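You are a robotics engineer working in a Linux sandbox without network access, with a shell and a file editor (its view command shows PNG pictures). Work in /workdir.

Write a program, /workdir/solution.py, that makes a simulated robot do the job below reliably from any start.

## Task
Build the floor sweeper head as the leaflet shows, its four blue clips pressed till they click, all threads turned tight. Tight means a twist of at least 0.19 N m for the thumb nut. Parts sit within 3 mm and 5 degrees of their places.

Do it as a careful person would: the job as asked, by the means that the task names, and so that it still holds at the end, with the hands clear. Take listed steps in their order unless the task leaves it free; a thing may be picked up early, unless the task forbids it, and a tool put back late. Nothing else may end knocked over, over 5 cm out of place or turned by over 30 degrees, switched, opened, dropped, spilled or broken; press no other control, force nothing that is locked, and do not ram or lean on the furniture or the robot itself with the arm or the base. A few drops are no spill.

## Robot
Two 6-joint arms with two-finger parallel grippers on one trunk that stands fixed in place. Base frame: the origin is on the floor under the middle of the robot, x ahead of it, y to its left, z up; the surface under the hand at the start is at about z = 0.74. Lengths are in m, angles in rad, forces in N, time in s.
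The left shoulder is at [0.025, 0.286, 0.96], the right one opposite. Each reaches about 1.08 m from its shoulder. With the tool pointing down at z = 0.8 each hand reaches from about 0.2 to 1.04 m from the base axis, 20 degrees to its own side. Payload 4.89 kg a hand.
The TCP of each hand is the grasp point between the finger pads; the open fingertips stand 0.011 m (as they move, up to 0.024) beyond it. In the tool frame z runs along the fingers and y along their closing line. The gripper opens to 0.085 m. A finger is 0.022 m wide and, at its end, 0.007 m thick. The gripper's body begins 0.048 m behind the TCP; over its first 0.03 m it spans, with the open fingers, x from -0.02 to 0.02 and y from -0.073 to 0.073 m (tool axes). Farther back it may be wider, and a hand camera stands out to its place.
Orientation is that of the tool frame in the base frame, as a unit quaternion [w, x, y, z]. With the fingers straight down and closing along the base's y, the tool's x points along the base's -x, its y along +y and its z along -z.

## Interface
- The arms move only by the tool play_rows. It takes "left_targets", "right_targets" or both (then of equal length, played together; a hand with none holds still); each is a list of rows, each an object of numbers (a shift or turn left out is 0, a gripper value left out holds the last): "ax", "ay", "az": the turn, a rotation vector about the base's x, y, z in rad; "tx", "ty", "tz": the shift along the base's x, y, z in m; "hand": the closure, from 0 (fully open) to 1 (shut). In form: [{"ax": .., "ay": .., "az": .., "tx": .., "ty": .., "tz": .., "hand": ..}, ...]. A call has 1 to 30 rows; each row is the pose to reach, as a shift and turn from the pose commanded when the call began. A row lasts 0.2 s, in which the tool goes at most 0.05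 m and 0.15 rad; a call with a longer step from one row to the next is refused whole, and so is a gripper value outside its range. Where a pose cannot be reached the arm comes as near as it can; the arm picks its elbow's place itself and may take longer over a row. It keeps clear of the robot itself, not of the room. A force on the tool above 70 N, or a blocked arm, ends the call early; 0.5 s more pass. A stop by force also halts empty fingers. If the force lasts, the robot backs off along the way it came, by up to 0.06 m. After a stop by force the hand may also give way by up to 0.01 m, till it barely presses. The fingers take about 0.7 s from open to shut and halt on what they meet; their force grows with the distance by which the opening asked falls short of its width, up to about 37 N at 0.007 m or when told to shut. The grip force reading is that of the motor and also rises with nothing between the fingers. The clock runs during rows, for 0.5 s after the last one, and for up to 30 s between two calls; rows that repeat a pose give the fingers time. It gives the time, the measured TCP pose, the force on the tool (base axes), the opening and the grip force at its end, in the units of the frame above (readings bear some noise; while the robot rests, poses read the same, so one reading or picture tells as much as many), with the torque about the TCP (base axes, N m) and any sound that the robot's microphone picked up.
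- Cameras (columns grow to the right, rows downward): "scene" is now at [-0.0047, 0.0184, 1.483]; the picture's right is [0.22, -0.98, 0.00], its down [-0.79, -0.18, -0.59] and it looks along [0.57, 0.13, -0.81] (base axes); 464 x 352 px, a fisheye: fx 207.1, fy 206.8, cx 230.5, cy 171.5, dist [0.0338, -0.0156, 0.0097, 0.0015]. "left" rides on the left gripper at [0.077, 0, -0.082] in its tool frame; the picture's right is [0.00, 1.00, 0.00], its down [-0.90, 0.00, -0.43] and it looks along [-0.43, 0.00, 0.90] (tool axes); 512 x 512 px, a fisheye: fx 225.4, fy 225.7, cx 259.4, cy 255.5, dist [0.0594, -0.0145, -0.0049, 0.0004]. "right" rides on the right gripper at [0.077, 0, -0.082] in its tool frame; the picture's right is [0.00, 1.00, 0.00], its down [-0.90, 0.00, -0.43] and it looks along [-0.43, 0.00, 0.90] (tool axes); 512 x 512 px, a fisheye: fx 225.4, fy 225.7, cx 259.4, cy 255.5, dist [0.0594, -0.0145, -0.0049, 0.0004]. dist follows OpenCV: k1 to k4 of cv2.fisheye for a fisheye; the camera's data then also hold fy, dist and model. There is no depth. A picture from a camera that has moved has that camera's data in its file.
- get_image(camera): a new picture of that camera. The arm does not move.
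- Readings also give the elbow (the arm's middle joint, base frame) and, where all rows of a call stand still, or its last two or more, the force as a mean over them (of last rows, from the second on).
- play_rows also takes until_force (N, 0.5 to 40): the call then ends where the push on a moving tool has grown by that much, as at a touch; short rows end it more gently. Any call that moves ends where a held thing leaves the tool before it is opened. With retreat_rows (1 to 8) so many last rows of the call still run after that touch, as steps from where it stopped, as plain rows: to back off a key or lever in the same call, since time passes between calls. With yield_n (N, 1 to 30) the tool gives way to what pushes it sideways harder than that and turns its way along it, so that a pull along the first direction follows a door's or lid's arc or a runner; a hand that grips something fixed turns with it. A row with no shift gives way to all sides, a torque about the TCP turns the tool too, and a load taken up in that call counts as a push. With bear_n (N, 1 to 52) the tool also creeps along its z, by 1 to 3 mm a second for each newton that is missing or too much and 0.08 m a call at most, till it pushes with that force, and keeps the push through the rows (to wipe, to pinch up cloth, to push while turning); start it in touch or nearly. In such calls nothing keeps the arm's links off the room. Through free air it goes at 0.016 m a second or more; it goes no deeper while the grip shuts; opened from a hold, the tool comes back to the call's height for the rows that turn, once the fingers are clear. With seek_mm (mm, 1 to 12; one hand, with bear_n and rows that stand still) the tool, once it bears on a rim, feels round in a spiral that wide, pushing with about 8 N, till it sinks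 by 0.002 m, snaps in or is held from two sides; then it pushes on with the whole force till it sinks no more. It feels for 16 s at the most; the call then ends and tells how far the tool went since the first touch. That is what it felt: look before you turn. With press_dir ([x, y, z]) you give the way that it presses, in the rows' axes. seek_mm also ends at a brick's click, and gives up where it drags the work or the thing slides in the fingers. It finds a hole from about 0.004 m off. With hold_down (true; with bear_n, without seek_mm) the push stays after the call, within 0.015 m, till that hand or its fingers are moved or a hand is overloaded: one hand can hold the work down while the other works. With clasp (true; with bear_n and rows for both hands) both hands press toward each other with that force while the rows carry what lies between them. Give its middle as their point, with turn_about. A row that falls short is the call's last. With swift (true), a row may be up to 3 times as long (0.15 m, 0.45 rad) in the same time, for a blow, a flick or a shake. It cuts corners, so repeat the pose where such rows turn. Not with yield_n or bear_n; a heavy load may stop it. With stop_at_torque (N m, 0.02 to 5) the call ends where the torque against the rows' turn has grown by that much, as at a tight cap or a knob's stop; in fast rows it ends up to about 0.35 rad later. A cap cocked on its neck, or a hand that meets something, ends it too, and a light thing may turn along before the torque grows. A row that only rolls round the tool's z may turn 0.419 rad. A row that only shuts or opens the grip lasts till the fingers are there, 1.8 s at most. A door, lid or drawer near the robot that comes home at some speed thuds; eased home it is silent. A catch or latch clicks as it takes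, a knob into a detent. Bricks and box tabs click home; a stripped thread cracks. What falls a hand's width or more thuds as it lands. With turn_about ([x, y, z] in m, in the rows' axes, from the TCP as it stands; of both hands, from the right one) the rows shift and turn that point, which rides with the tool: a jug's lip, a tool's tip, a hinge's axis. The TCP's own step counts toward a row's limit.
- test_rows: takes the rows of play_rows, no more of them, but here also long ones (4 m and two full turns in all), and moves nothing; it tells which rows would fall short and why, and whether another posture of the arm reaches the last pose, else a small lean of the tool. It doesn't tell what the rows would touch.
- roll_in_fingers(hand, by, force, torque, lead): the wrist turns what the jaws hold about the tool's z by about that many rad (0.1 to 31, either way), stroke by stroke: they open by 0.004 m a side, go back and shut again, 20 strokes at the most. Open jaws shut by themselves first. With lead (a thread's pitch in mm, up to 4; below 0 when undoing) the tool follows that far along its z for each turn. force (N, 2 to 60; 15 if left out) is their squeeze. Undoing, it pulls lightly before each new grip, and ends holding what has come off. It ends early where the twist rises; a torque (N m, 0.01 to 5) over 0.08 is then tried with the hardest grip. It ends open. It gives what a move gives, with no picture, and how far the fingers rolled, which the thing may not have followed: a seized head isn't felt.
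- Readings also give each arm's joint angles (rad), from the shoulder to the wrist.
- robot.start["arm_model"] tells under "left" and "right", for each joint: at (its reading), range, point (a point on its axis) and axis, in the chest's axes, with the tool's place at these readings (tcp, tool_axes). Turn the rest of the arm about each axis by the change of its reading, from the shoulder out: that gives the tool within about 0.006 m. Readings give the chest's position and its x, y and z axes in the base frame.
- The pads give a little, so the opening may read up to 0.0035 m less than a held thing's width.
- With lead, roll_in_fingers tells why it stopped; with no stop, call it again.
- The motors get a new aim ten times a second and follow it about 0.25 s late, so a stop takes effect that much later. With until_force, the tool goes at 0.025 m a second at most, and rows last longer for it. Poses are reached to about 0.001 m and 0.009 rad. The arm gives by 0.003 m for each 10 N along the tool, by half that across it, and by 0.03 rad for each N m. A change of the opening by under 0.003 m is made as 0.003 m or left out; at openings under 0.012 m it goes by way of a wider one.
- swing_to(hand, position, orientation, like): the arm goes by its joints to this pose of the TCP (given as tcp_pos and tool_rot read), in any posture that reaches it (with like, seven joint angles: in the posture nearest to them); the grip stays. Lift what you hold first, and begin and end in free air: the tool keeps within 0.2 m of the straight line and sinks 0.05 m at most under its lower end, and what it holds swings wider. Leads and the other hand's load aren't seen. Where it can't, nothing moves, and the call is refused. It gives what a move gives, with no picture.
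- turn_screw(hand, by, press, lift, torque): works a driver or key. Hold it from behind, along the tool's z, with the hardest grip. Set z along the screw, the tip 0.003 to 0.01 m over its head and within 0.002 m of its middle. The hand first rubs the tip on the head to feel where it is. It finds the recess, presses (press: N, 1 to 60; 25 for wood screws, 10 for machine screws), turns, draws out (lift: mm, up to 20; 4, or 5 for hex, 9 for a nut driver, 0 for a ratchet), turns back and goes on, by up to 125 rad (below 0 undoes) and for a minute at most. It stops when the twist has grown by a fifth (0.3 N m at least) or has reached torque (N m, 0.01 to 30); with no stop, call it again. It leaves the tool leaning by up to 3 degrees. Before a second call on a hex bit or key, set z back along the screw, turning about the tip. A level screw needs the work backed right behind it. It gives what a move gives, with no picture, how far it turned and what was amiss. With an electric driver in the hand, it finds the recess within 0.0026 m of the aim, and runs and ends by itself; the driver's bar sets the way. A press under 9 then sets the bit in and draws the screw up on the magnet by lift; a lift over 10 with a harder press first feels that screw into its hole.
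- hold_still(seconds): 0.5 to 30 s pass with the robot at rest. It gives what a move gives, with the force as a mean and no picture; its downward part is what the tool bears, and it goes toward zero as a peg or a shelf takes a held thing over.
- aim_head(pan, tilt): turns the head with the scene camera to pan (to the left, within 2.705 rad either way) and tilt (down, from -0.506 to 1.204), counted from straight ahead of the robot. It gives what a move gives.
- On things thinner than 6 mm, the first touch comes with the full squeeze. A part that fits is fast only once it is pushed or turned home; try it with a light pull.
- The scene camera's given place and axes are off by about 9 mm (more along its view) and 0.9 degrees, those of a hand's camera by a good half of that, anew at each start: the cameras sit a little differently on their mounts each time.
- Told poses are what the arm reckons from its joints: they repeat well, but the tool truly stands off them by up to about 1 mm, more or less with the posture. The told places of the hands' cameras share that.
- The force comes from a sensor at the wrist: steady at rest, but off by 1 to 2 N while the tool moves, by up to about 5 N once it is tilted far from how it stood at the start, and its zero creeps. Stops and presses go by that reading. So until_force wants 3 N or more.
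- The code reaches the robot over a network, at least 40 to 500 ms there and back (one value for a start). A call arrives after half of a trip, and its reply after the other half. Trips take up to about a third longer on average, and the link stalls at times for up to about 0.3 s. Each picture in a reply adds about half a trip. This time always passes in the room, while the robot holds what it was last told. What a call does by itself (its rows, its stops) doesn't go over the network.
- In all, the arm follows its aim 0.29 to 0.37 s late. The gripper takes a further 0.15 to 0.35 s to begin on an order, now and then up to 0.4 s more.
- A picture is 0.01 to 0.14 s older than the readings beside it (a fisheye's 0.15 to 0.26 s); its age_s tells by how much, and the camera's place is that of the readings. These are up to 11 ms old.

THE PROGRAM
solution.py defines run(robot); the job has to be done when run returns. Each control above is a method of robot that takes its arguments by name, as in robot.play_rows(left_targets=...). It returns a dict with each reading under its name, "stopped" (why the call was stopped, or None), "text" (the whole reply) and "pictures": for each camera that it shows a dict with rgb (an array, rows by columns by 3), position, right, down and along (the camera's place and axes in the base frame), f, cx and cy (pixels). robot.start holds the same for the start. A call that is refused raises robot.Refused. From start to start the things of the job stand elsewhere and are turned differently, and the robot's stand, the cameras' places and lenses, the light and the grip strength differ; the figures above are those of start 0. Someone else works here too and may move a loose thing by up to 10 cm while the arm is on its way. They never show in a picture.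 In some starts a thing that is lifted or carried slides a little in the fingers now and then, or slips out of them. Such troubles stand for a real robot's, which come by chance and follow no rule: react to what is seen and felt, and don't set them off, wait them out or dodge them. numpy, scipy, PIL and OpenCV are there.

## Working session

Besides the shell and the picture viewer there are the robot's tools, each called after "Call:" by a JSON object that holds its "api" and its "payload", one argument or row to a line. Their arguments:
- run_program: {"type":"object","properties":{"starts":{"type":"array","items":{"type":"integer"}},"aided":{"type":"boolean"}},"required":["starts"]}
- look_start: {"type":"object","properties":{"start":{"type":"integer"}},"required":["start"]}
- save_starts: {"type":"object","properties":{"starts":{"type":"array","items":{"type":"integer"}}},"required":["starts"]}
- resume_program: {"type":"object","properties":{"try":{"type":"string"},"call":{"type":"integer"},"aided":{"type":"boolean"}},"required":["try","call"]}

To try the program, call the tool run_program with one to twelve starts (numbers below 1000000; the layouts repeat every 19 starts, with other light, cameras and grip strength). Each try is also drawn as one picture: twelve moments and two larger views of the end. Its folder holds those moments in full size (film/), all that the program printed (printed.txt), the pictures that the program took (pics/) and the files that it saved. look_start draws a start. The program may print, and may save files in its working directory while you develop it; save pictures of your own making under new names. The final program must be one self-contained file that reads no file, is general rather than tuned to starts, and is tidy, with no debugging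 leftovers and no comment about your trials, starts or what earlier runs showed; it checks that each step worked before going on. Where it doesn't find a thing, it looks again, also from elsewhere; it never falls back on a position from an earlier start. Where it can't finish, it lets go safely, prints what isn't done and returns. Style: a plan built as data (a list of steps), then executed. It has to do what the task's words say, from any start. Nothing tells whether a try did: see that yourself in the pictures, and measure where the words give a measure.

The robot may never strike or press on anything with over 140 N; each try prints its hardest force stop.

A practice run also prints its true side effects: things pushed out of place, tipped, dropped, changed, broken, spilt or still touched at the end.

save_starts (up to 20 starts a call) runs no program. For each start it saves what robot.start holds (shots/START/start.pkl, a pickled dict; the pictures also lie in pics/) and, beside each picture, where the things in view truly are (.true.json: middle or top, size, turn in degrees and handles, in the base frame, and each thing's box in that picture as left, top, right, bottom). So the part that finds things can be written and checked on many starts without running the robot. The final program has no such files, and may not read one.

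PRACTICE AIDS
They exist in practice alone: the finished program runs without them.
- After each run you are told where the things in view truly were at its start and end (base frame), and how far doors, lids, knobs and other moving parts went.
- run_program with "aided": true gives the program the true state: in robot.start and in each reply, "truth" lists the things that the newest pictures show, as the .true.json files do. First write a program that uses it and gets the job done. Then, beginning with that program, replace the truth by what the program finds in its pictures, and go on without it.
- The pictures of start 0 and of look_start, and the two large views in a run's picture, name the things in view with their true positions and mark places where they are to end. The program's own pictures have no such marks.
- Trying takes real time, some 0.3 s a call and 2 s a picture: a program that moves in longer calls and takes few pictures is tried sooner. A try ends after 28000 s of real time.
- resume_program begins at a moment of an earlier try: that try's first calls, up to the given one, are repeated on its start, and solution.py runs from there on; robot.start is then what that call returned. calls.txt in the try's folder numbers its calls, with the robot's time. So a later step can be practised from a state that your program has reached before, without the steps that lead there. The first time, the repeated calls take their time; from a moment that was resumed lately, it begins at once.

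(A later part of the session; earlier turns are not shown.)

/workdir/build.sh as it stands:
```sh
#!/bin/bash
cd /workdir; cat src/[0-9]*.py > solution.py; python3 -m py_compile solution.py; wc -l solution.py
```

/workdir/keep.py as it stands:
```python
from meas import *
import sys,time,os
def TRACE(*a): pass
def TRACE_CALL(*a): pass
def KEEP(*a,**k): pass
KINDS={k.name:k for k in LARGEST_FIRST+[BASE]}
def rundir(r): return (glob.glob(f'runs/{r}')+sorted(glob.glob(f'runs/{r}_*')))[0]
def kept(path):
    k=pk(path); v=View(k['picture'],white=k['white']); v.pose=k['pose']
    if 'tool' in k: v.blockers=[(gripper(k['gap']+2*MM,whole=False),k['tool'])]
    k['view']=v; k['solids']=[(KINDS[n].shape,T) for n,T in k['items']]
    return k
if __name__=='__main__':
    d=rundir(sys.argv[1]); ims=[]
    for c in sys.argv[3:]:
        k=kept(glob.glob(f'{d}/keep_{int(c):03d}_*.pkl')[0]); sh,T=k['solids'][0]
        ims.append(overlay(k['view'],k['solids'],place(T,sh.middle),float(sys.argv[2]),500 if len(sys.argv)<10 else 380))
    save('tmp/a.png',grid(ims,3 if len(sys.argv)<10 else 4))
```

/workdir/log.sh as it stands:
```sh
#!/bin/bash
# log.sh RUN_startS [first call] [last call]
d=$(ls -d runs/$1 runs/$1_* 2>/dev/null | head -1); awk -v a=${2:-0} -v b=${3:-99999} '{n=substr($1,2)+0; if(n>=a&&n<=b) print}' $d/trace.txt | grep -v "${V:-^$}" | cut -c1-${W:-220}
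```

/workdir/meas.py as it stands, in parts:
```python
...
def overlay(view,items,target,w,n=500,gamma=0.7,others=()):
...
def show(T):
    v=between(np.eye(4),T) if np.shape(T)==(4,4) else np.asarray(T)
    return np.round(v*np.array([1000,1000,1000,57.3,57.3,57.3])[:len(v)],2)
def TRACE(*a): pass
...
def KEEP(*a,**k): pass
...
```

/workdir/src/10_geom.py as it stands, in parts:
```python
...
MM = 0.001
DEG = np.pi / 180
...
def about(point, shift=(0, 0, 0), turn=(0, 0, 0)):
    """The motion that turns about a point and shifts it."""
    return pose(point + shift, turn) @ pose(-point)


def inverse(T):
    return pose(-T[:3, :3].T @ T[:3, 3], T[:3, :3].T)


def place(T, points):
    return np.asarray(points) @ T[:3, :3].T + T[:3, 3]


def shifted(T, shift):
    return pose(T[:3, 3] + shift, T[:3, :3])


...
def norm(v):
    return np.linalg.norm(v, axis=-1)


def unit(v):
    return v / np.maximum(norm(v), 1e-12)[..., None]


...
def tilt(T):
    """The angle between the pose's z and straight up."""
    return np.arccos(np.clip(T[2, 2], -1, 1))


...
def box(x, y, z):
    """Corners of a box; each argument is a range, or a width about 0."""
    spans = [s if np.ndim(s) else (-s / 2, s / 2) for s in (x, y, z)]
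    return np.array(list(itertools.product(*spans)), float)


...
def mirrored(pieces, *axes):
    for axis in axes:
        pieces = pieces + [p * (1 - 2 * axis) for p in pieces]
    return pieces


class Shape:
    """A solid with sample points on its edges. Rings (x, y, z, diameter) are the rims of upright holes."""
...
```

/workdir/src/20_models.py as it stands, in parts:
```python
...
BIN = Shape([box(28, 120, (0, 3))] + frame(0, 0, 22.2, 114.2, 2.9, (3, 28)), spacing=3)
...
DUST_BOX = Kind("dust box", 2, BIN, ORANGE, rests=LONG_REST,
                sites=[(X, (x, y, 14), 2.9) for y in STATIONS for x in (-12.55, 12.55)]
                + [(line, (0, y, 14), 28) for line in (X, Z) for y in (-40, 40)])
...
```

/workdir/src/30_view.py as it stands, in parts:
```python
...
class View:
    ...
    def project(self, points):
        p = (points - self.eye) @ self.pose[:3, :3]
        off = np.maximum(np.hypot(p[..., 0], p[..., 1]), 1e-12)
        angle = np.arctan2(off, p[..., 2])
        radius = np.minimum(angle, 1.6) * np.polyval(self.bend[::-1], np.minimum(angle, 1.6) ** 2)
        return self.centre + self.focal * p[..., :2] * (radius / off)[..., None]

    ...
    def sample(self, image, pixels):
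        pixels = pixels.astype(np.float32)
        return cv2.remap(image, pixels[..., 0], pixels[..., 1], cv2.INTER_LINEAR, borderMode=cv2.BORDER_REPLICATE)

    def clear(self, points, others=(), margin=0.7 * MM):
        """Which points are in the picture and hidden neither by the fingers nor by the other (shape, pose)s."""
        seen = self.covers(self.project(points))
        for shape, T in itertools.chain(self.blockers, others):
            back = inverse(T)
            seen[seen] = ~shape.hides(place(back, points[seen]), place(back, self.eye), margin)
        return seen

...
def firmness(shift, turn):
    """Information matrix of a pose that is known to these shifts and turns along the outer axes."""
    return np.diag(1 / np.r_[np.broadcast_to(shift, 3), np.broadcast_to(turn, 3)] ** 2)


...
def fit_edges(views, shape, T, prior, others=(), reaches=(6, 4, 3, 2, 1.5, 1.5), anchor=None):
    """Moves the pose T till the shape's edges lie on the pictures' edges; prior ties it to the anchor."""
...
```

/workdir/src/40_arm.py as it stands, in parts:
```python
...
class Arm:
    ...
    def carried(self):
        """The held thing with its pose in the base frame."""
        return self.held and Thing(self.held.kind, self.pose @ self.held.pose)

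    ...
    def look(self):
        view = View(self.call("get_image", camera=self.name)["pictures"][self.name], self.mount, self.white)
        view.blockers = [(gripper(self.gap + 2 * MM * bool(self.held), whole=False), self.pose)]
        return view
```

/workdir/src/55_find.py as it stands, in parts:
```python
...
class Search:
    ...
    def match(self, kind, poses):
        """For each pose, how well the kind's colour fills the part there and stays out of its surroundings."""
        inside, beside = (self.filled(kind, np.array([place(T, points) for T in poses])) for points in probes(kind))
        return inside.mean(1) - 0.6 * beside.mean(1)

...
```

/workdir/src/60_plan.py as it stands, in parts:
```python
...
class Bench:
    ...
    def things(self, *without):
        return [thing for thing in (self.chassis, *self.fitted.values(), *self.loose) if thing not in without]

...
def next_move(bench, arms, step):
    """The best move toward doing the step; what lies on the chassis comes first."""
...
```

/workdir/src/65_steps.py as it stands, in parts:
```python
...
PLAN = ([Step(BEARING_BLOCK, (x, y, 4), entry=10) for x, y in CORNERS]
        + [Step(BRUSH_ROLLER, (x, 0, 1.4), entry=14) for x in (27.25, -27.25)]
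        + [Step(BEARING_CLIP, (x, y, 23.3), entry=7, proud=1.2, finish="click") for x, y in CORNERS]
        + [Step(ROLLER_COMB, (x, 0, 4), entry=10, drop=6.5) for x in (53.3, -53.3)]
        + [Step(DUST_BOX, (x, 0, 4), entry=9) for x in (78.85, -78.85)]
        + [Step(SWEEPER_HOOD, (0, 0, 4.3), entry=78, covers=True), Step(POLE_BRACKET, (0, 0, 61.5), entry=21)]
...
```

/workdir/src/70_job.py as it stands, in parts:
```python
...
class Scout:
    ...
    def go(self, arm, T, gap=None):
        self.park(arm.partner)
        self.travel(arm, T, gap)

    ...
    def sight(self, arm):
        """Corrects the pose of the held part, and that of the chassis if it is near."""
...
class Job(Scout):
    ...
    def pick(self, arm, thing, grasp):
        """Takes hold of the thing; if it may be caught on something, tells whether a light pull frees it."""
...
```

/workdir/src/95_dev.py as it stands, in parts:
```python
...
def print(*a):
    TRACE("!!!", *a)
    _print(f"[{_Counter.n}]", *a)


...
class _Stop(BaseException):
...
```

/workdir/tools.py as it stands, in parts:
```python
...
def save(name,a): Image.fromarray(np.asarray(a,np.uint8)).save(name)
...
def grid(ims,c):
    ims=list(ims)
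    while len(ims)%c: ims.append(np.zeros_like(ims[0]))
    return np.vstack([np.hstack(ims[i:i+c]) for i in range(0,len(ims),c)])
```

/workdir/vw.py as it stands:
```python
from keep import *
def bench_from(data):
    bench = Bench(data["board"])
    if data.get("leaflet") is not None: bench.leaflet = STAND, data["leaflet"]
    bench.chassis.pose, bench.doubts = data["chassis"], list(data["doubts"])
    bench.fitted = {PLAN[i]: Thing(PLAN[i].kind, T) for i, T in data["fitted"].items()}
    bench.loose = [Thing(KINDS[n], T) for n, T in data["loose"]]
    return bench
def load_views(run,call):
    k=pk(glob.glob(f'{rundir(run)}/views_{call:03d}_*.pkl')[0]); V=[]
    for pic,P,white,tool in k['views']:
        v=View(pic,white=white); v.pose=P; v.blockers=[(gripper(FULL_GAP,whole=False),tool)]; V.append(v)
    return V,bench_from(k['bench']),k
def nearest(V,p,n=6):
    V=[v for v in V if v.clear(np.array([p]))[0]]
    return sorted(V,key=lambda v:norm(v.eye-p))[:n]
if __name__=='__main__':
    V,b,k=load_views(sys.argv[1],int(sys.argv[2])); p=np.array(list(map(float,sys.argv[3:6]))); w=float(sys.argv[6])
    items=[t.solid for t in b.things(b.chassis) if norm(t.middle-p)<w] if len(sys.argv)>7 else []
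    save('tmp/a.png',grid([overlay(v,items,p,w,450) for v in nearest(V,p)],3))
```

```bash
cd /workdir && sed -n '/^--- 486 /,/^--- 492 /p' runs/016_start68/replies.txt | grep -i "^---\|stop\|left_force\|left_tcp\|left_moment\|left_finger\|left_grip\|left_tool\|heard\|^t:" | cut -c1-160 | paste -sd' ' | sed 's/--- /\n/g'; sed -n '/^--- 457 /,/^--- 462 /p' runs/016_start68/replies.txt | grep -i "^---\|stop\|right_force\|right_tcp\|right_moment\|right_finger\|right_grip\|right_tool\|heard\|^t:" | cut -c1-160 | paste -sd' ' | sed 's/--- /\n/g'; sed -n '/^--- 545 /,/^--- 551 /p' runs/016_start68/replies.txt | grep -i "^---\|stop\|left_force\|left_tcp\|left_moment\|left_finger\|left_grip\|left_tool\|heard\|^t:" | cut -c1-160 | paste -sd' ' | sed 's/--- /\n/g'; grep -n "^48[5-9]\|^49[01]" runs/016_start68/calls.txt | cut -c1-200
```

```text
486 play_rows {} t: 1034.7 left_tcp_pos: [0.6417, 0.2512, 0.869] left_tool_rot: [0.0, -0.264, 0.965, -0.009] left_force: [-0.6, 0.4, -0.6] left_moment: [-0.08, -0.09, 0.02] left_finger_gap: 0.0389 left_grip_force: 0.0 
487 play_rows {'until_force': 4.0} t: 1038.7 left_tcp_pos: [0.6418, 0.2497, 0.784] left_tool_rot: [0.0, -0.264, 0.965, -0.009] left_force: [-0.4, -0.3, -0.3] left_moment: [0.01, -0.04, 0.02] left_finger_gap: 0.0389 left_grip_force: 0.0 
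488 play_rows {} t: 1040.2 left_tcp_pos: [0.6417, 0.2497, 0.7841] left_tool_rot: [0.001, -0.268, 0.963, -0.009] left_force: [-0.7, -0.4, -0.5] left_moment: [0.04, -0.08, 0.03] left_finger_gap: 0.0275 left_grip_force: 44.0 
489 play_rows {} t: 1045.1 left_tcp_pos: [0.5245, 0.0406, 0.9784] left_tool_rot: [0.294, 0.687, 0.664, -0.028] left_force: [-0.2, 1.2, 0.1] left_moment: [-0.18, -0.01, -0.07] left_finger_gap: 0.0279 left_grip_force: 43.5 
490 play_rows {} t: 1047.2 left_tcp_pos: [0.4517, -0.011, 1.0187] left_tool_rot: [0.378, 0.857, 0.342, 0.067] left_force: [-0.2, 0.5, -0.5] left_moment: [-0.13, -0.06, -0.03] left_finger_gap: 0.0279 left_grip_force: 43.5 
491 get_image {'camera': 'left'} 
492 play_rows {}

457 play_rows {} t: 965.5 right_tcp_pos: [0.4113, -0.0661, 0.8692] right_tool_rot: [-0.009, 0.801, -0.598, 0.007] right_force: [-0.7, 0.7, -0.5] right_moment: [-0.08, -0.1, 0.01] right_finger_gap: 0.0389 right_grip_force: 0.0 
458 play_rows {'until_force': 4.0} t: 970.1 right_tcp_pos: [0.4126, -0.0659, 0.7737] right_tool_rot: [-0.009, 0.801, -0.598, 0.007] right_force: [0.0, 0.6, 0.3] right_moment: [-0.06, 0.0, 0.01] right_finger_gap: 0.0389 right_grip_force: 0.1 
459 play_rows {} t: 971.4 right_tcp_pos: [0.4126, -0.066, 0.7738] right_tool_rot: [-0.009, 0.801, -0.598, 0.007] right_force: [-0.5, 0.3, 0.2] right_moment: [-0.05, -0.06, 0.01] right_finger_gap: 0.0275 right_grip_force: 44.1 
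460 play_rows {} t: 975.9 right_tcp_pos: [0.5743, -0.0106, 1.0084] right_tool_rot: [0.121, -0.049, 0.916, 0.379] right_force: [0.6, 1.5, -1.2] right_moment: [-0.06, 0.12, 0.01] right_finger_gap: 0.0279 right_grip_force: 43.7 
461 get_image {'camera': 'right'} 
462 play_rows {}

545 play_rows {} t: 1164.7 left_tcp_pos: [0.4928, 0.5129, 0.869] left_tool_rot: [-0.006, 0.736, -0.677, 0.013] left_force: [0.0, 0.0, -0.4] left_moment: [-0.03, -0.02, 0.03] left_finger_gap: 0.0389 left_grip_force: 0.1 
546 play_rows {'until_force': 4.0} t: 1168.8 left_tcp_pos: [0.4944, 0.5136, 0.7837] left_tool_rot: [-0.008, 0.736, -0.677, 0.017] left_force: [-0.4, 0.3, 0.5] left_moment: [-0.06, -0.05, 0.03] left_finger_gap: 0.0389 left_grip_force: 0.1 
547 play_rows {} t: 1170.3 left_tcp_pos: [0.4944, 0.5136, 0.7837] left_tool_rot: [-0.009, 0.736, -0.677, 0.016] left_force: [0.0, -0.2, 0.6] left_moment: [0.01, -0.02, 0.03] left_finger_gap: 0.0275 left_grip_force: 44.4 
548 play_rows {} t: 1175.0 left_tcp_pos: [0.5575, 0.2224, 0.9469] left_tool_rot: [0.228, 0.288, 0.928, -0.062] left_force: [-0.5, 0.6, -0.9] left_moment: [-0.18, -0.13, -0.05] left_finger_gap: 0.0275 left_grip_force: 44.0 
549 play_rows {} t: 1178.6 left_tcp_pos: [0.4513, -0.0101, 1.0192] left_tool_rot: [0.38, 0.857, 0.342, 0.071] left_force: [0.2, 1.1, 0.0] left_moment: [-0.18, 0.01, -0.13] left_finger_gap: 0.0275 left_grip_force: 43.9 
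550 get_image {'camera': 'left'} 
551 play_rows {}
485:485 1029.6 s get_image
486:486 1034.7 s play_rows
487:487 1038.7 s play_rows
488:488 1040.2 s play_rows
489:489 1045.1 s play_rows
490:490 1047.2 s play_rows
491:491 1047.3 s get_image
```

```bash
cd /workdir && cat > tmp/s_pivot.py <<'E'
step = next(s for s in PLAN if s not in job.bench.fitted)
move = next_move(job.bench, job.arms, step)
arm = move.arm
TRACE("move", arm.name, move.grasp.width, move.grasp.cost, show(inverse(move.grasp.tool)))
job.pick(arm, move.thing, move.grasp)
arm.look(); KEEP("a", arm.look(), [(DUST_BOX, arm.carried.pose)], tool=arm.pose, gap=arm.gap)
for dz in (0.02, 0.06, 0.06):
    arm.move(shifted(arm.aim, dz * Z))
    job.sight(arm)
robot.hold_still(seconds=4)
job.sight(arm)
job.go(arm, move.meeting @ inverse(arm.held.pose))
job.sight(arm)
job.withdraw = lambda: None
raise _Stop()
E
echo '{"state": "/workdir/runs/016_start68/state_485.pkl", "script": "/workdir/tmp/s_pivot.py"}' > dev.json; ls runs/016_start68/state_48*; ./build.sh
```

```text
runs/016_start68/state_481.pkl
runs/016_start68/state_485.pkl
2114 solution.py
```

Call:
{"api": "resume_program", "payload": {
  "try": "016_start68",
  "call": 485,
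  "aided": true
}}

```text
start 68: the program ran to its end; ended at 1060 s after 16 calls; force stops 0; side effects: fs pan0 is still touched; picture: runs/017_start68/film.png
truly, at the start (base frame, m): bearing block middle [0.49, 0.474, 0.763], turned 71.0 degrees; bearing block middle [0.542, 0.443, 0.763], turned 80.0 degrees; bearing block middle [0.49, 0.396, 0.763], turned -93.0 degrees; bearing block middle [0.66, 0.193, 0.763], turned 152.0 degrees; brush roller middle [0.506, -0.191, 0.77], turned -90.0 degrees; roller comb middle [0.574, -0.402, 0.753], turned -43.0 degrees; dust box middle [0.478, 0.228, 0.764], turned 168.0 degrees; brush roller middle [0.576, -0.191, 0.77], turned -90.0 degrees; roller comb middle [0.617, -0.204, 0.765], turned 82.0 degrees; dust box middle [0.746, -0.071, 0.764], turned -90.0 degrees; sweeper hood middle [0.721, 0.447, 0.777], turned 89.0 degrees; pole bracket middle [0.476, 0.279, 0.774], turned 173.0 degrees; bearing clip middle [0.477, -0.301, 0.758], turned 78.0 degrees; bearing clip middle [0.619, -0.309, 0.758], turned -98.0 degrees; bearing clip middle [0.491, -0.362, 0.758], turned -27.0 degrees; bearing clip middle [0.783, -0.204, 0.758], turned 71.0 degrees
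truly, at the end (base frame, m): bearing block middle [0.609, -0.036, 0.767], turned -90.0 degrees; bearing block middle [0.609, 0.124, 0.767], turned 90.0 degrees; bearing block middle [0.554, -0.036, 0.767], turned -90.0 degrees; bearing block middle [0.555, 0.124, 0.767], turned 90.0 degrees; brush roller middle [0.609, 0.043, 0.769], turned -90.0 degrees; roller comb middle [0.528, 0.044, 0.769], turned 90.0 degrees; dust box middle [0.487, -0.031, 0.982], turned 177.0 degrees; brush roller middle [0.555, 0.043, 0.769], turned -90.0 degrees; roller comb middle [0.634, 0.044, 0.769], turned 90.0 degrees; dust box middle [0.66, 0.043, 0.768], turned -90.0 degrees; sweeper hood middle [0.721, 0.447, 0.777], turned 89.0 degrees; pole bracket middle [0.476, 0.279, 0.774], turned 173.0 degrees; bearing clip middle [0.609, -0.036, 0.782], turned 91.0 degrees; bearing clip middle [0.555, 0.124, 0.782], turned -90.0 degrees; bearing clip middle [0.609, 0.124, 0.782], turned 90.0 degrees; bearing clip middle [0.554, -0.036, 0.782], turned 90.0 degrees
```

```bash
cd /workdir; W=200 ./log.sh 017_start68; ls runs/017_start68/keep*; ./py keep.py 017_start68 0.25 $(ls runs/017_start68/keep* | sed 's/.*keep_\([0-9]*\)_.*/\1/')
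```

```text
[485] move left 0.028 1.2000000000000002 40.0 -14.0 21.2 -69.3 -69.3 -69.3
[492] sight -0.1 0.1 -0.6 0.0 -0.4 -0.0 0.7 81
[494] sight 0.3 -0.0 1.4 -0.0 0.0 0.0 0.18 81
[494]       TRUTH off 18.0 13.7 -32.2 tilt 83 mine 91
[496] sight -0.1 -0.0 2.5 -0.0 -0.0 -0.0 0.2 81
[496]       TRUTH off 17.5 12.4 -31.0 tilt 83 mine 91
[498] sight -0.1 -0.0 0.2 0.0 -0.1 0.0 0.21 81
[498]       TRUTH off 17.4 12.4 -30.8 tilt 83 mine 91
[501] sight -0.8 -0.1 -0.8 0.0 -0.1 -0.1 0.21 82
[501]       TRUTH off -1.5 -33.0 -17.1 tilt 40 mine 46
[501] end, cpu 8 peak MB 123
runs/017_start68/keep_490_a.pkl
runs/017_start68/keep_492_sight.pkl
runs/017_start68/keep_494_sight.pkl
runs/017_start68/keep_496_sight.pkl
runs/017_start68/keep_498_sight.pkl
runs/017_start68/keep_501_sight.pkl
```

View /workdir/tmp/a.png

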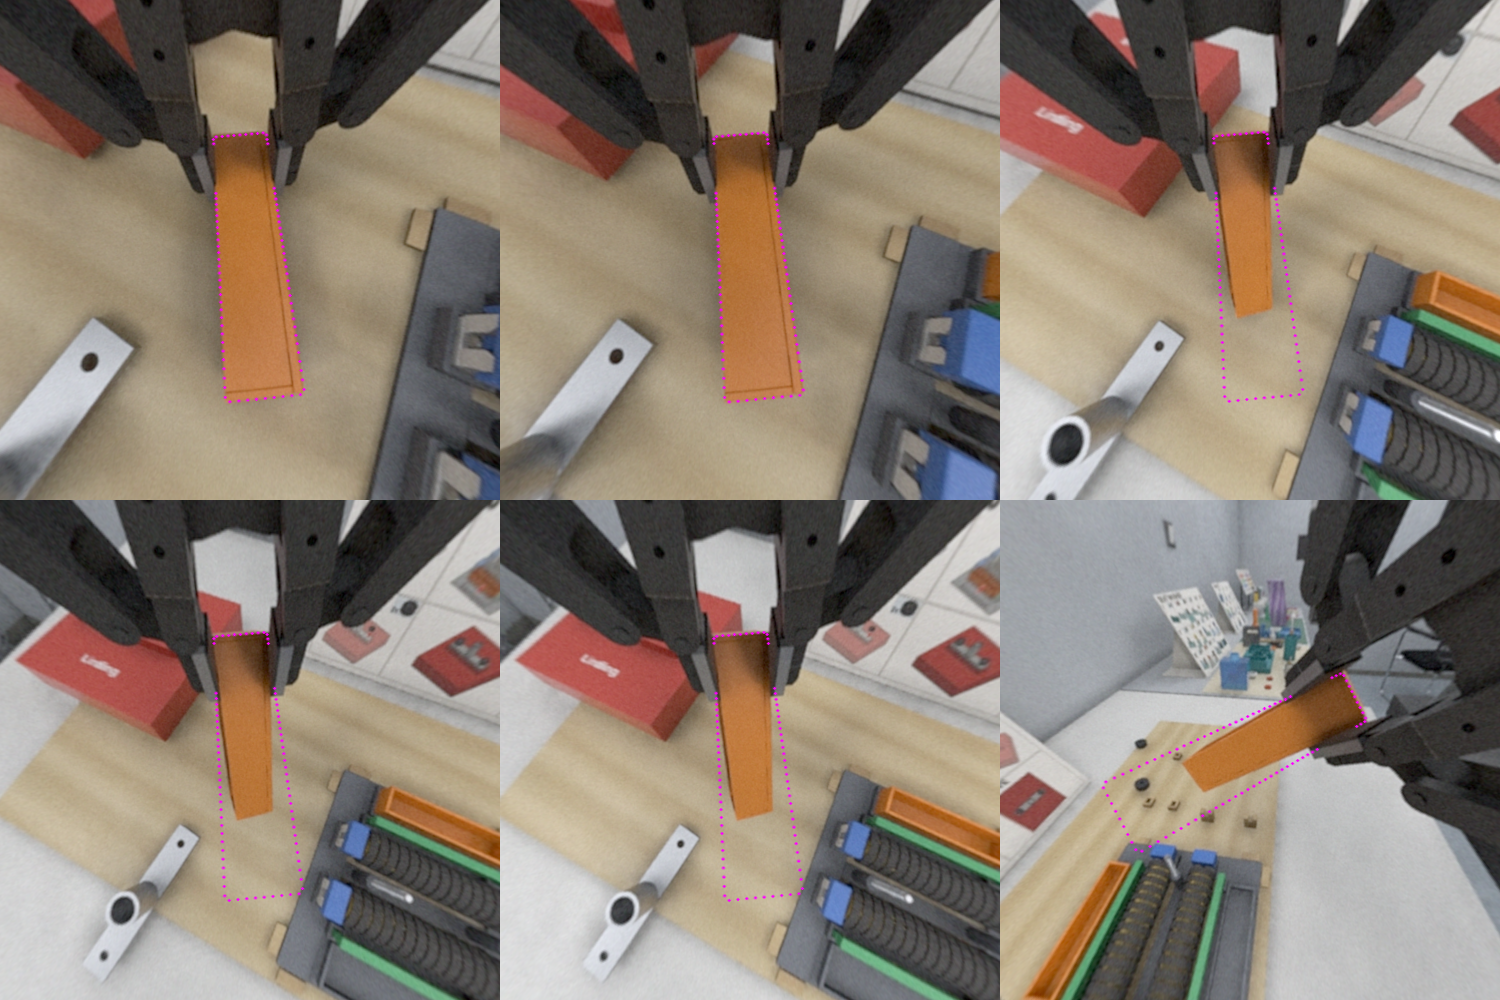

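```bash
cd /workdir && cat > tmp/boxdata.py <<'E'
import sys; sys.path.insert(0,'/workdir')
from vw import *
import re,pickle
out=[]
for d in sorted(glob.glob('runs/01[2-6]_start*')):
    run=os.path.basename(d)
    for l in open(d+'/trace.txt'):
        m=re.match(r'\[(\d+)\] (inspect|look for) dust box',l)
        if not m: continue
        c=int(m.group(1)); f=glob.glob(f'{d}/keep_{c:03d}_found.pkl')
        if not f: continue
        k=pk(f[0]); T=k['items'][0][1]; mid=place(T,BIN.middle)
        tr=[t for t in k['truth'] if t['name']=='dust box']
        if not tr: continue
        t=min(tr,key=lambda t:norm(mid-t['centre']))
        if norm(mid-t['centre'])>0.005: continue
        out.append((run,c,T,t['tilt'],t['yaw']))
pickle.dump(out,open('tmp/boxes.pkl','wb')); print(len(out),sum(o[3]>20 for o in out))
E
./py tmp/boxdata.py
cat > tmp/boxprof.py <<'E'
import sys; sys.path.insert(0,'/workdir')
from vw import *
out=pk('tmp/boxes.pkl'); sel=[o for o in out if o[3]>20][::2][:14]+[o for o in out if o[3]<=20][::12]
us=np.array([-12.6,-8,-6,-4,-2,0,2,4,6,8,12.6]); ys=np.linspace(-45,45,13)
for run,c,T,tl,yaw in sel:
    V,b,k=load_views(run,c); print(run,c,'true tilt',tl,'mine',round(tilt(T)/DEG))
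    for q in range(4):
        P=T@about(BIN.middle,turn=Y*q*np.pi/2)
        pts=place(P,np.array([[(u,y,28) for y in ys] for u in us])*MM)
        for i,v in enumerate(V):
            ang=np.arccos(unit(v.eye-pts[5,6])@P[:3,2])/DEG
            if ang<80:
                ok=v.clear(pts.reshape(-1,3)).mean()
                L=np.median(np.log(v.sample(v.rgb,v.project(pts))[...,0]+1),1)
                print(f'   tilt {tilt(P)/DEG:4.0f} view {i} ang {ang:3.0f} ok {ok:.1f}',' '.join(f'{x:5.2f}' for x in L-L[[0,-1]].max()))
E
./py tmp/boxprof.py
```

```text
87 38
014_start52 347 true tilt 90 mine 1
   tilt    1 view 0 ang  32 ok 1.0  0.00  0.04  0.03  0.03  0.03  0.03  0.03  0.03  0.03  0.03 -0.02
   tilt    1 view 1 ang  20 ok 1.0  0.00  0.02  0.01  0.02  0.01  0.02  0.02  0.01  0.01  0.01 -0.01
   tilt   91 view 1 ang  78 ok 1.0 -0.13 -0.09 -0.07 -0.06 -0.05 -0.04 -0.04 -0.04 -0.04 -0.03  0.00
014_start52 428 true tilt 90 mine 89
   tilt   91 view 0 ang  72 ok 1.0 -0.20 -0.12 -0.10 -0.09 -0.08 -0.08 -0.07 -0.06 -0.05 -0.05  0.00
   tilt    1 view 0 ang  25 ok 1.0  0.00  0.02  0.02  0.01  0.01  0.01 -0.00 -0.01 -0.03 -0.03 -0.08
   tilt    1 view 1 ang  27 ok 1.0  0.00  0.01  0.02  0.02  0.02  0.03  0.03  0.02  0.02  0.01 -0.01
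016_start65 439 true tilt 163 mine 107
   tilt   73 view 0 ang  66 ok 1.0 -0.32 -0.08 -0.06 -0.07 -0.06 -0.06 -0.06 -0.06 -0.06 -0.04  0.00
   tilt   73 view 1 ang  48 ok 1.0 -0.27 -0.02 -0.02 -0.01 -0.00  0.00 -0.00  0.00 -0.00 -0.00  0.00
   tilt   17 view 0 ang  38 ok 1.0  0.00 -0.02 -0.03 -0.03 -0.02 -0.01 -0.01 -0.01 -0.00 -0.00 -0.05
   tilt   17 view 1 ang  48 ok 1.0 -0.03 -0.01 -0.02 -0.01 -0.00  0.01  0.01  0.03  0.04  0.04  0.00
016_start65 505 true tilt 180 mine 89
   tilt   91 view 0 ang  73 ok 1.0 -0.23 -0.16 -0.14 -0.12 -0.11 -0.11 -0.10 -0.09 -0.08 -0.06  0.00
   tilt    1 view 0 ang  23 ok 1.0  0.00  0.01  0.00  0.01  0.01  0.00  0.01  0.01  0.01  0.01 -0.05
   tilt    1 view 1 ang  25 ok 1.0  0.00  0.03  0.03  0.03  0.03  0.03  0.03  0.03  0.02  0.02 -0.04
016_start66 373 true tilt 90 mine 90
   tilt    0 view 0 ang  14 ok 1.0 -0.04 -0.00  0.01  0.01  0.02  0.02  0.01  0.02  0.02  0.02  0.00
   tilt    0 view 1 ang  22 ok 1.0 -0.05 -0.02 -0.00  0.00  0.01  0.01  0.01  0.01  0.02  0.02  0.00
016_start66 426 true tilt 169 mine 85
   tilt   95 view 0 ang  60 ok 1.0 -0.60 -0.44 -0.41 -0.38 -0.35 -0.30 -0.26 -0.22 -0.18 -0.17  0.00
   tilt   95 view 1 ang  62 ok 1.0 -0.50 -0.33 -0.30 -0.26 -0.24 -0.23 -0.20 -0.18 -0.16 -0.14  0.00
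   tilt    9 view 0 ang  48 ok 1.0 -0.01  0.05  0.05  0.06  0.06  0.06  0.07  0.07  0.07  0.08  0.00
   tilt    9 view 1 ang  35 ok 1.0  0.00  0.06  0.06  0.06  0.06  0.06  0.05  0.05  0.06  0.06 -0.03
016_start66 492 true tilt 180 mine 88
   tilt   92 view 0 ang  73 ok 1.0 -0.23 -0.15 -0.13 -0.12 -0.11 -0.10 -0.09 -0.08 -0.07 -0.06  0.00
   tilt    2 view 0 ang  24 ok 1.0 -0.00  0.06  0.06  0.06  0.05  0.05  0.04  0.04  0.04  0.04  0.00
   tilt    2 view 1 ang  26 ok 1.0  0.00  0.03  0.03  0.02  0.01  0.02  0.02  0.02  0.02  0.02 -0.02
016_start66 537 true tilt 92 mine 87
   tilt   87 view 0 ang  77 ok 1.0  0.00 -0.13 -0.15 -0.17 -0.18 -0.20 -0.21 -0.21 -0.25 -0.31 -0.50
   tilt   87 view 1 ang  80 ok 1.0  0.00 -0.13 -0.17 -0.19 -0.21 -0.22 -0.23 -0.25 -0.29 -0.33 -0.48
   tilt    4 view 0 ang  20 ok 1.0 -0.00  0.04  0.03  0.03  0.03  0.03  0.03  0.03  0.02  0.02  0.00
   tilt    4 view 1 ang  23 ok 1.0 -0.04  0.03  0.03  0.03  0.02  0.01  0.02  0.02  0.02  0.02  0.00
016_start68 379 true tilt 90 mine 178
   tilt   92 view 0 ang  53 ok 0.9 -0.04  0.16  0.17  0.15  0.11  0.08  0.05  0.02 -0.03 -0.07  0.00
   tilt   92 view 1 ang  53 ok 1.0 -0.09  0.06  0.07  0.05  0.02 -0.00 -0.06 -0.09 -0.15 -0.16  0.00
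   tilt    2 view 0 ang  41 ok 0.6  0.00  0.11  0.10  0.10  0.11  0.13  0.11  0.13  0.11  0.10 -0.02
   tilt    2 view 1 ang  44 ok 0.9 -0.01  0.10  0.09  0.09  0.09  0.08  0.08  0.09  0.10  0.09  0.00
016_start68 448 true tilt 90 mine 88
   tilt   92 view 0 ang  77 ok 1.0 -0.16 -0.14 -0.13 -0.12 -0.10 -0.10 -0.09 -0.09 -0.09 -0.06  0.00
   tilt    2 view 0 ang  23 ok 1.0 -0.12  0.01  0.05  0.05  0.05  0.05  0.05  0.05  0.05  0.05  0.00
   tilt    2 view 1 ang   4 ok 1.0 -0.02  0.05  0.06  0.06  0.06  0.06  0.06  0.05  0.06  0.06  0.00
016_start68 481 true tilt 90 mine 91
   tilt   91 view 0 ang  74 ok 1.0  0.00 -0.11 -0.11 -0.09 -0.11 -0.09 -0.10 -0.09 -0.12 -0.14 -0.24
   tilt    1 view 0 ang  24 ok 1.0 -0.03  0.03  0.05  0.04  0.04  0.03  0.05  0.02  0.01  0.02  0.00
   tilt    1 view 1 ang   8 ok 1.0 -0.01  0.04  0.03  0.04  0.01  0.03  0.02  0.02  0.03  0.02  0.00
016_start68 544 true tilt 90 mine 92
   tilt   92 view 0 ang  73 ok 1.0  0.00 -0.13 -0.11 -0.09 -0.08 -0.07 -0.07 -0.06 -0.04 -0.04 -0.05
   tilt    2 view 0 ang  23 ok 1.0 -0.20 -0.15 -0.13 -0.13 -0.12 -0.10 -0.08 -0.06 -0.03 -0.00  0.00
   tilt    2 view 1 ang  26 ok 1.0 -0.13 -0.08 -0.07 -0.07 -0.06 -0.05 -0.04 -0.02 -0.01  0.01  0.00
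016_start70 371 true tilt 35 mine 35
   tilt   35 view 0 ang  60 ok 1.0 -0.02 -0.31 -0.30 -0.27 -0.24 -0.21 -0.18 -0.14 -0.12 -0.08  0.00
   tilt   35 view 1 ang  73 ok 1.0  0.00 -0.09 -0.11 -0.11 -0.11 -0.11 -0.10 -0.08 -0.06 -0.05 -0.12
   tilt   55 view 0 ang  45 ok 1.0 -0.23 -0.04 -0.04 -0.04 -0.03 -0.03 -0.02 -0.02 -0.02 -0.02  0.00
   tilt   55 view 1 ang  22 ok 1.0 -0.21 -0.08 -0.05 -0.04 -0.03 -0.03 -0.03 -0.03 -0.02 -0.02  0.00
016_start70 386 true tilt 40 mine 44
   tilt   44 view 0 ang  56 ok 1.0 -0.23 -0.39 -0.36 -0.33 -0.30 -0.28 -0.25 -0.22 -0.19 -0.15  0.00
   tilt   44 view 1 ang  71 ok 1.0  0.00 -0.09 -0.08 -0.07 -0.07 -0.06 -0.05 -0.04 -0.03 -0.03 -0.09
   tilt   46 view 0 ang  49 ok 1.0 -0.12  0.06  0.06  0.06  0.06  0.05  0.05  0.04  0.03  0.03  0.00
   tilt   46 view 1 ang  24 ok 1.0 -0.00  0.06  0.06  0.06  0.04  0.04  0.03  0.01  0.01  0.01  0.00
013_start38 434 true tilt 0 mine 1
   tilt    1 view 0 ang  23 ok 1.0 -0.13 -0.38 -0.41 -0.43 -0.49 -0.56 -0.59 -0.54 -0.54 -0.54  0.00
   tilt    1 view 1 ang  24 ok 1.0 -0.11 -0.49 -0.47 -0.43 -0.40 -0.38 -0.39 -0.41 -0.45 -0.49  0.00
   tilt   91 view 0 ang  73 ok 1.0  0.00 -0.09 -0.10 -0.11 -0.11 -0.12 -0.12 -0.13 -0.15 -0.16 -0.22
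013_start48 287 true tilt 0 mine 1
   tilt    1 view 0 ang  25 ok 1.0 -0.12 -0.36 -0.39 -0.42 -0.44 -0.49 -0.52 -0.50 -0.49 -0.50  0.00
   tilt    1 view 1 ang  26 ok 1.0 -0.01 -0.32 -0.33 -0.30 -0.31 -0.32 -0.38 -0.54 -0.63 -0.75  0.00
   tilt   91 view 0 ang  71 ok 1.0  0.00 -0.08 -0.09 -0.10 -0.12 -0.13 -0.14 -0.14 -0.15 -0.17 -0.22
016_start64 367 true tilt 0 mine 1
   tilt    1 view 0 ang  25 ok 1.0 -0.16 -0.36 -0.37 -0.39 -0.42 -0.45 -0.43 -0.41 -0.39 -0.37  0.00
   tilt    1 view 1 ang  27 ok 1.0 -0.06 -0.25 -0.23 -0.20 -0.17 -0.17 -0.21 -0.29 -0.59 -0.69  0.00
   tilt   91 view 0 ang  71 ok 1.0  0.00 -0.05 -0.04 -0.05 -0.06 -0.07 -0.07 -0.08 -0.10 -0.11 -0.18
016_start68 388 true tilt 0 mine 1
   tilt    1 view 0 ang  24 ok 1.0  0.00 -0.40 -0.37 -0.38 -0.39 -0.40 -0.38 -0.35 -0.32 -0.30 -0.11
   tilt    1 view 1 ang  25 ok 1.0  0.00 -0.62 -0.56 -0.30 -0.18 -0.16 -0.14 -0.15 -0.18 -0.18 -0.03
   tilt   91 view 0 ang  72 ok 1.0 -0.19 -0.11 -0.11 -0.10 -0.10 -0.09 -0.08 -0.07 -0.06 -0.06  0.00
016_start71 337 true tilt 0 mine 2
   tilt    2 view 0 ang  25 ok 1.0  0.00 -0.29 -0.28 -0.29 -0.30 -0.34 -0.34 -0.34 -0.31 -0.30 -0.09
   tilt    2 view 1 ang  26 ok 1.0  0.00 -0.74 -0.60 -0.34 -0.23 -0.19 -0.17 -0.17 -0.18 -0.19 -0.06
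   tilt   92 view 0 ang  71 ok 1.0 -0.19 -0.13 -0.11 -0.11 -0.10 -0.09 -0.09 -0.08 -0.08 -0.07  0.00
```

```bash
cd /workdir && cat > tmp/boxpics.py <<'E'
import sys; sys.path.insert(0,'/workdir')
from vw import *
out={(o[0],o[1]):o for o in pk('tmp/boxes.pkl')}; ims=[]
for key in (('014_start52',428),('016_start65',505),('016_start66',373),('016_start66',492),('016_start68',379),('016_start68',544)):
    run,c,T,tl,yaw=out[key]; V,b,k=load_views(run,c)
    ims+=[overlay(v,[],place(T,BIN.middle),0.15,380) for v in V]
save('tmp/a.png',grid(ims,4))
E
./py tmp/boxpics.py
```

```text
(no output)
```

View /workdir/tmp/a.png

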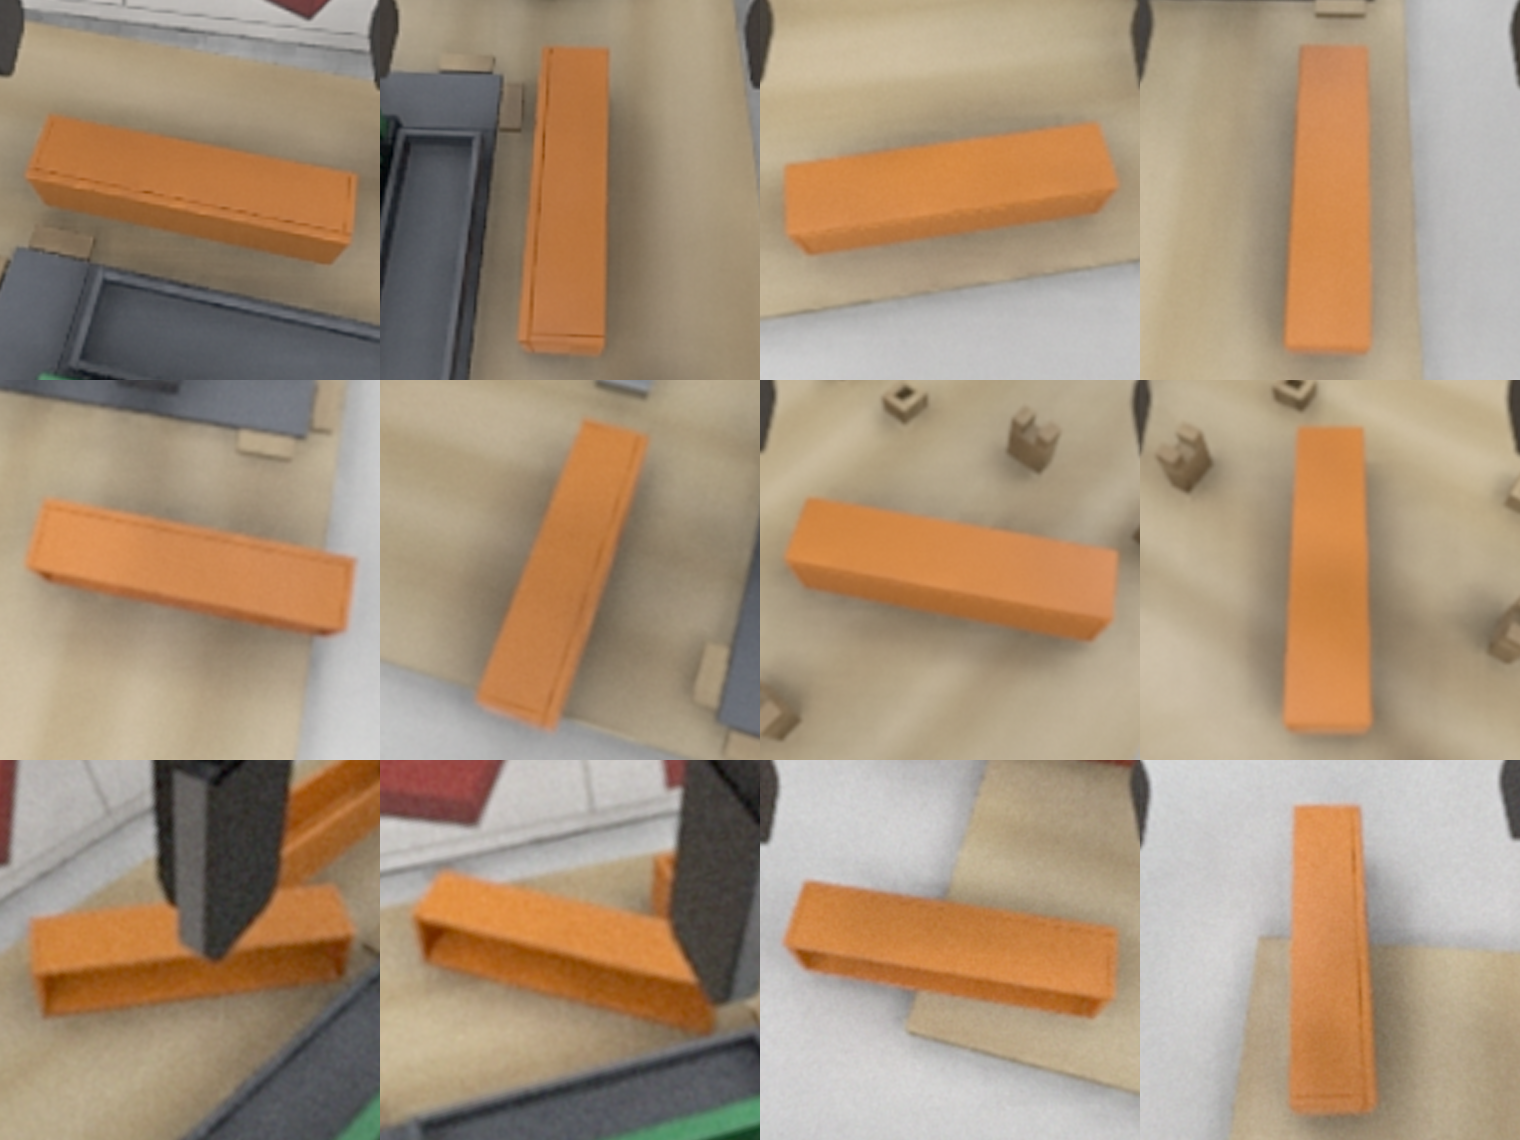

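```bash
cd /workdir && cat > tmp/boxtwin.py <<'E'
import sys; sys.path.insert(0,'/workdir')
from vw import *
out=pk('tmp/boxes.pkl'); sel=[o for o in out if o[3]>20]+[o for o in out if o[3]<=20][::4]
def model(g): return Shape([box(28,120,(0,3-g/2))]+mirrored([box((11.1,14),114.2-2*g,(3+g/2,28))],X)+mirrored([box(28,(57.1,60),(3+g/2,28))],Y),spacing=3)
models=[BIN,model(0.8)]
print([len(m.points) for m in models])
for run,c,T,tl,yaw in sel:
    V,b,k=load_views(run,c); mid=place(T,BIN.middle)
    others=[t.solid for t in b.things() if norm(t.middle-mid)>0.02]
    line=f'{run} {c} true {tl:3d} '
    for m in models:
        fits=[fit_edges(V,m,T@about(BIN.middle,turn=Y*q*np.pi/2),firmness(3*MM,4*DEG),others,(3,2,1.5,1.5)) for q in range(4)]
        fits.sort(key=lambda f:-f.evidence)
        line+=' | '+('ok ' if abs(tilt(fits[0].pose)/DEG-tl)<6 else 'BAD')+' '.join(f'{tilt(f.pose)/DEG:4.0f}:{f.evidence:3.0f}' for f in fits)+f' s{fits[0].support:.2f}'
    print(line,flush=True)
E
./py tmp/boxtwin.py
```

```text
[444, 720]
014_start52 347 true  90  | BAD   1:152   90:150   89:140  179:140 s0.45 | ok   89:187    1:174  179:147   90:116 s0.55
014_start52 386 true  90  | BAD   1:140  179:123   89:123   89:114 s0.43 | ok   89:168    0:152  179:108   90: 80 s0.53
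014_start52 428 true  90  | ok   89:130  178:130    1:126   90:121 s0.69 | ok   89:174    1:161  178:112   89: 88 s0.54
014_start52 454 true  90  | ok   88:135  178:112    1:112   89:105 s0.65 | ok   88:147    1:144  178: 93   89: 65 s0.49
016_start65 439 true 163  | ok  163:159  107:159   73:129   17:114 s0.69 | ok  163:141  107:127   73: 94   18: 81 s0.44
016_start65 443 true 163  | BAD 107:134  163:134   73:132   17: 90 s0.63 | ok  163:134   18:113   73: 94  107: 89 s0.45
016_start65 505 true 180  | ok  179:115   89:115   91:114    1: 51 s0.64 | ok  179:113    1: 71   89: 70   91: 67 s0.49
016_start65 528 true 180  | ok  179:119   89:119   90:114    1: 55 s0.65 | ok  179:105   89: 74    1: 69   90: 66 s0.47
016_start66 373 true  90  | ok   89:158   91:151  180:122    0: 87 s0.59 | BAD 178:211    0:174   90:162   91:106 s0.59
016_start66 403 true  90  | ok   89:125  179:125   91:116    0:113 s0.67 | ok   89:143    1:126  179:111   91: 77 s0.48
016_start66 426 true 169  | ok  170:159   85:159   95:136    9:109 s0.71 | ok  173:160   79:141   95:101    7: 92 s0.50
016_start66 430 true 169  | BAD  85:206   95:165  170:164   10:105 s0.73 | ok  170:203   10:169   85:163   95:112 s0.60
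016_start66 492 true 180  | BAD  88:108  178:108   88:102    2: 41 s0.61 | ok  179: 89    2: 64   88: 61   88: 55 s0.43
016_start66 514 true 180  | ok  177:115   87:115   92:108    3: 50 s0.63 | ok  177:105   87: 72    1: 67   90: 62 s0.47
016_start66 537 true  92  | ok   87:196  177:147   92:147    3:116 s0.60 | BAD 177:205    3:195   87:165   92:146 s0.59
016_start66 542 true  92  | BAD 178:122   91:122   87:116    2:114 s0.68 | ok   91:139    4:135  178:111   87: 82 s0.48
016_start68 379 true  90  | ok   88:135  178:135   92:121    2: 96 s0.73 | BAD 176:156   82:137    1:105   92: 89 s0.55
016_start68 407 true  90  | ok   91:140   89:137  179:137    2:111 s0.59 | ok   91:143  179:137    1:136   89:104 s0.43
016_start68 448 true  90  | ok   88:160   91:151  178:136    2:120 s0.73 | ok   88:173    1:168  179:140   90:120 s0.50
016_start68 456 true  90  | ok   91:153  178:144   88:144    3:120 s0.63 | BAD   1:150  179:147   91:146   88:107 s0.40
016_start68 481 true  90  | ok   91: 92  178: 80   88: 80    3: 66 s0.55 | ok   91:100    0: 95  179: 91   88: 63 s0.47
016_start68 485 true  90  | ok   91:132  178:128   88:126    2: 99 s0.57 | ok   91:132    0:132  179:125   88: 93 s0.42
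016_start68 544 true  90  | ok   92:152   88:147  177:146    3:131 s0.63 | ok   92:152    2:144  178:142   88:116 s0.45
016_start68 568 true  90  | ok   91:139  178:134   88:134    2:115 s0.59 | BAD   1:151   91:145  178:133   88:102 s0.40
016_start70 371 true  35  | ok   35:176  127:136  143:136   53: 93 s0.54 | BAD 125:232   35:143   53:115  142:112 s0.60
016_start70 375 true  35  | ok   35:153  127:115  143:115   53: 75 s0.48 | BAD 125:190   35:121   52: 94  143: 82 s0.53
016_start70 386 true  40  | ok   44:143  135:135  135:135   45: 94 s0.48 | BAD 130:195   46:136   44:129  135: 96 s0.54
016_start70 391 true  40  | ok   40:171  133:139  137:138   48:115 s0.51 | BAD 129:194   41:186   48:159  137:122 s0.55
016_start70 396 true  40  | ok   46:135  134:127  136:127   44: 82 s0.46 | BAD 136:137   46:107   44:100  134: 86 s0.44
016_start71 328 true  90  | ok   90:178  179:151   89:151    1:132 s0.56 | ok   89:195  179:188    0:185   89:152 s0.53
016_start71 359 true  90  | BAD   1:124   88:121  178:121   90:109 s0.41 | ok   88:161    0:144  178:108   89: 77 s0.52
016_start71 367 true  90  | BAD   1:149  179:135   89:135   91:125 s0.45 | ok   89:178    0:158  179:117   91: 90 s0.55
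016_start71 409 true  90  | BAD   1:136   89:121  179:121   91:111 s0.43 | ok   89:163    1:143  179:100   91: 78 s0.52
016_start71 417 true  90  | BAD   0:144   89:142  179:142   91:134 s0.44 | ok   89:191    1:174  179:127   91:101 s0.58
016_start71 459 true  90  | BAD   1:153  179:134   89:134   91:123 s0.45 | ok   89:185    1:159  179:116   91: 94 s0.57
016_start71 467 true  90  | BAD   0:142   89:136  179:136   91:126 s0.44 | ok   89:191    1:169  179:118   91:102 s0.58
016_start71 509 true  90  | BAD   1:139   88:128  178:128   89:119 s0.43 | ok   88:177    0:160  179:107   90: 94 s0.55
016_start71 517 true  90  | BAD   1:133   89:132  178:132   90:123 s0.42 | ok   88:180    1:169  178:115   90: 91 s0.55
013_start38 434 true   0  | ok    1:272  179:143   89:143   90:137 s0.65 | ok    1:282   89:236   89:218  179:135 s0.57
013_start41 284 true  10  | ok   10:303   85:215   95:173  169:173 s0.69 | ok   11:377   95:284   85:281  169:225 s0.62
013_start43 304 true   0  | ok    1:265   89:149  179:149   90:141 s0.64 | ok    0:274   89:233   90:221  179:141 s0.57
013_start48 287 true   0  | ok    1:231   89:133  179:133   91:124 s0.58 | ok    1:252   89:213   91:209  179:124 s0.54
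014_start41 323 true  10  | ok   10:306   85:204  170:168   95:168 s0.69 | ok   10:364   95:278   85:270  170:217 s0.61
014_start52 335 true   0  | ok    0:266   89:146  179:145   89:138 s0.64 | ok    1:299   89:236   89:225  179:136 s0.60
016_start64 367 true   0  | ok    1:246   89:141  179:141   90:135 s0.61 | ok    1:274   89:238   90:223  179:125 s0.56
016_start64 416 true   0  | ok    1:280   90:185   89:155  179:155 s0.65 | ok    0:324   90:284   89:279  179:198 s0.57
016_start66 129 true   0  | ok    2:229   88:129  178:128   89:120 s0.58 | ok    1:252   88:215   90:204  179:107 s0.54
016_start68 388 true   0  | ok    1:224   89:133  179:133   91:125 s0.57 | ok    0:231   89:223   91:197  179:114 s0.51
016_start70 322 true   0  | ok    1:280  179:150   89:150   91:146 s0.66 | ok    0:295   89:243   90:242  179:145 s0.59
016_start70 441 true   0  | ok    1:271  179:146   91:145   89:135 s0.73 | ok    3:276   91:246   89:233  179:145 s0.63
016_start71 337 true   0  | ok    2:203  178:121   88:120   92:110 s0.54 | ok    1:209   88:199   91:183  178:103 s0.48
```

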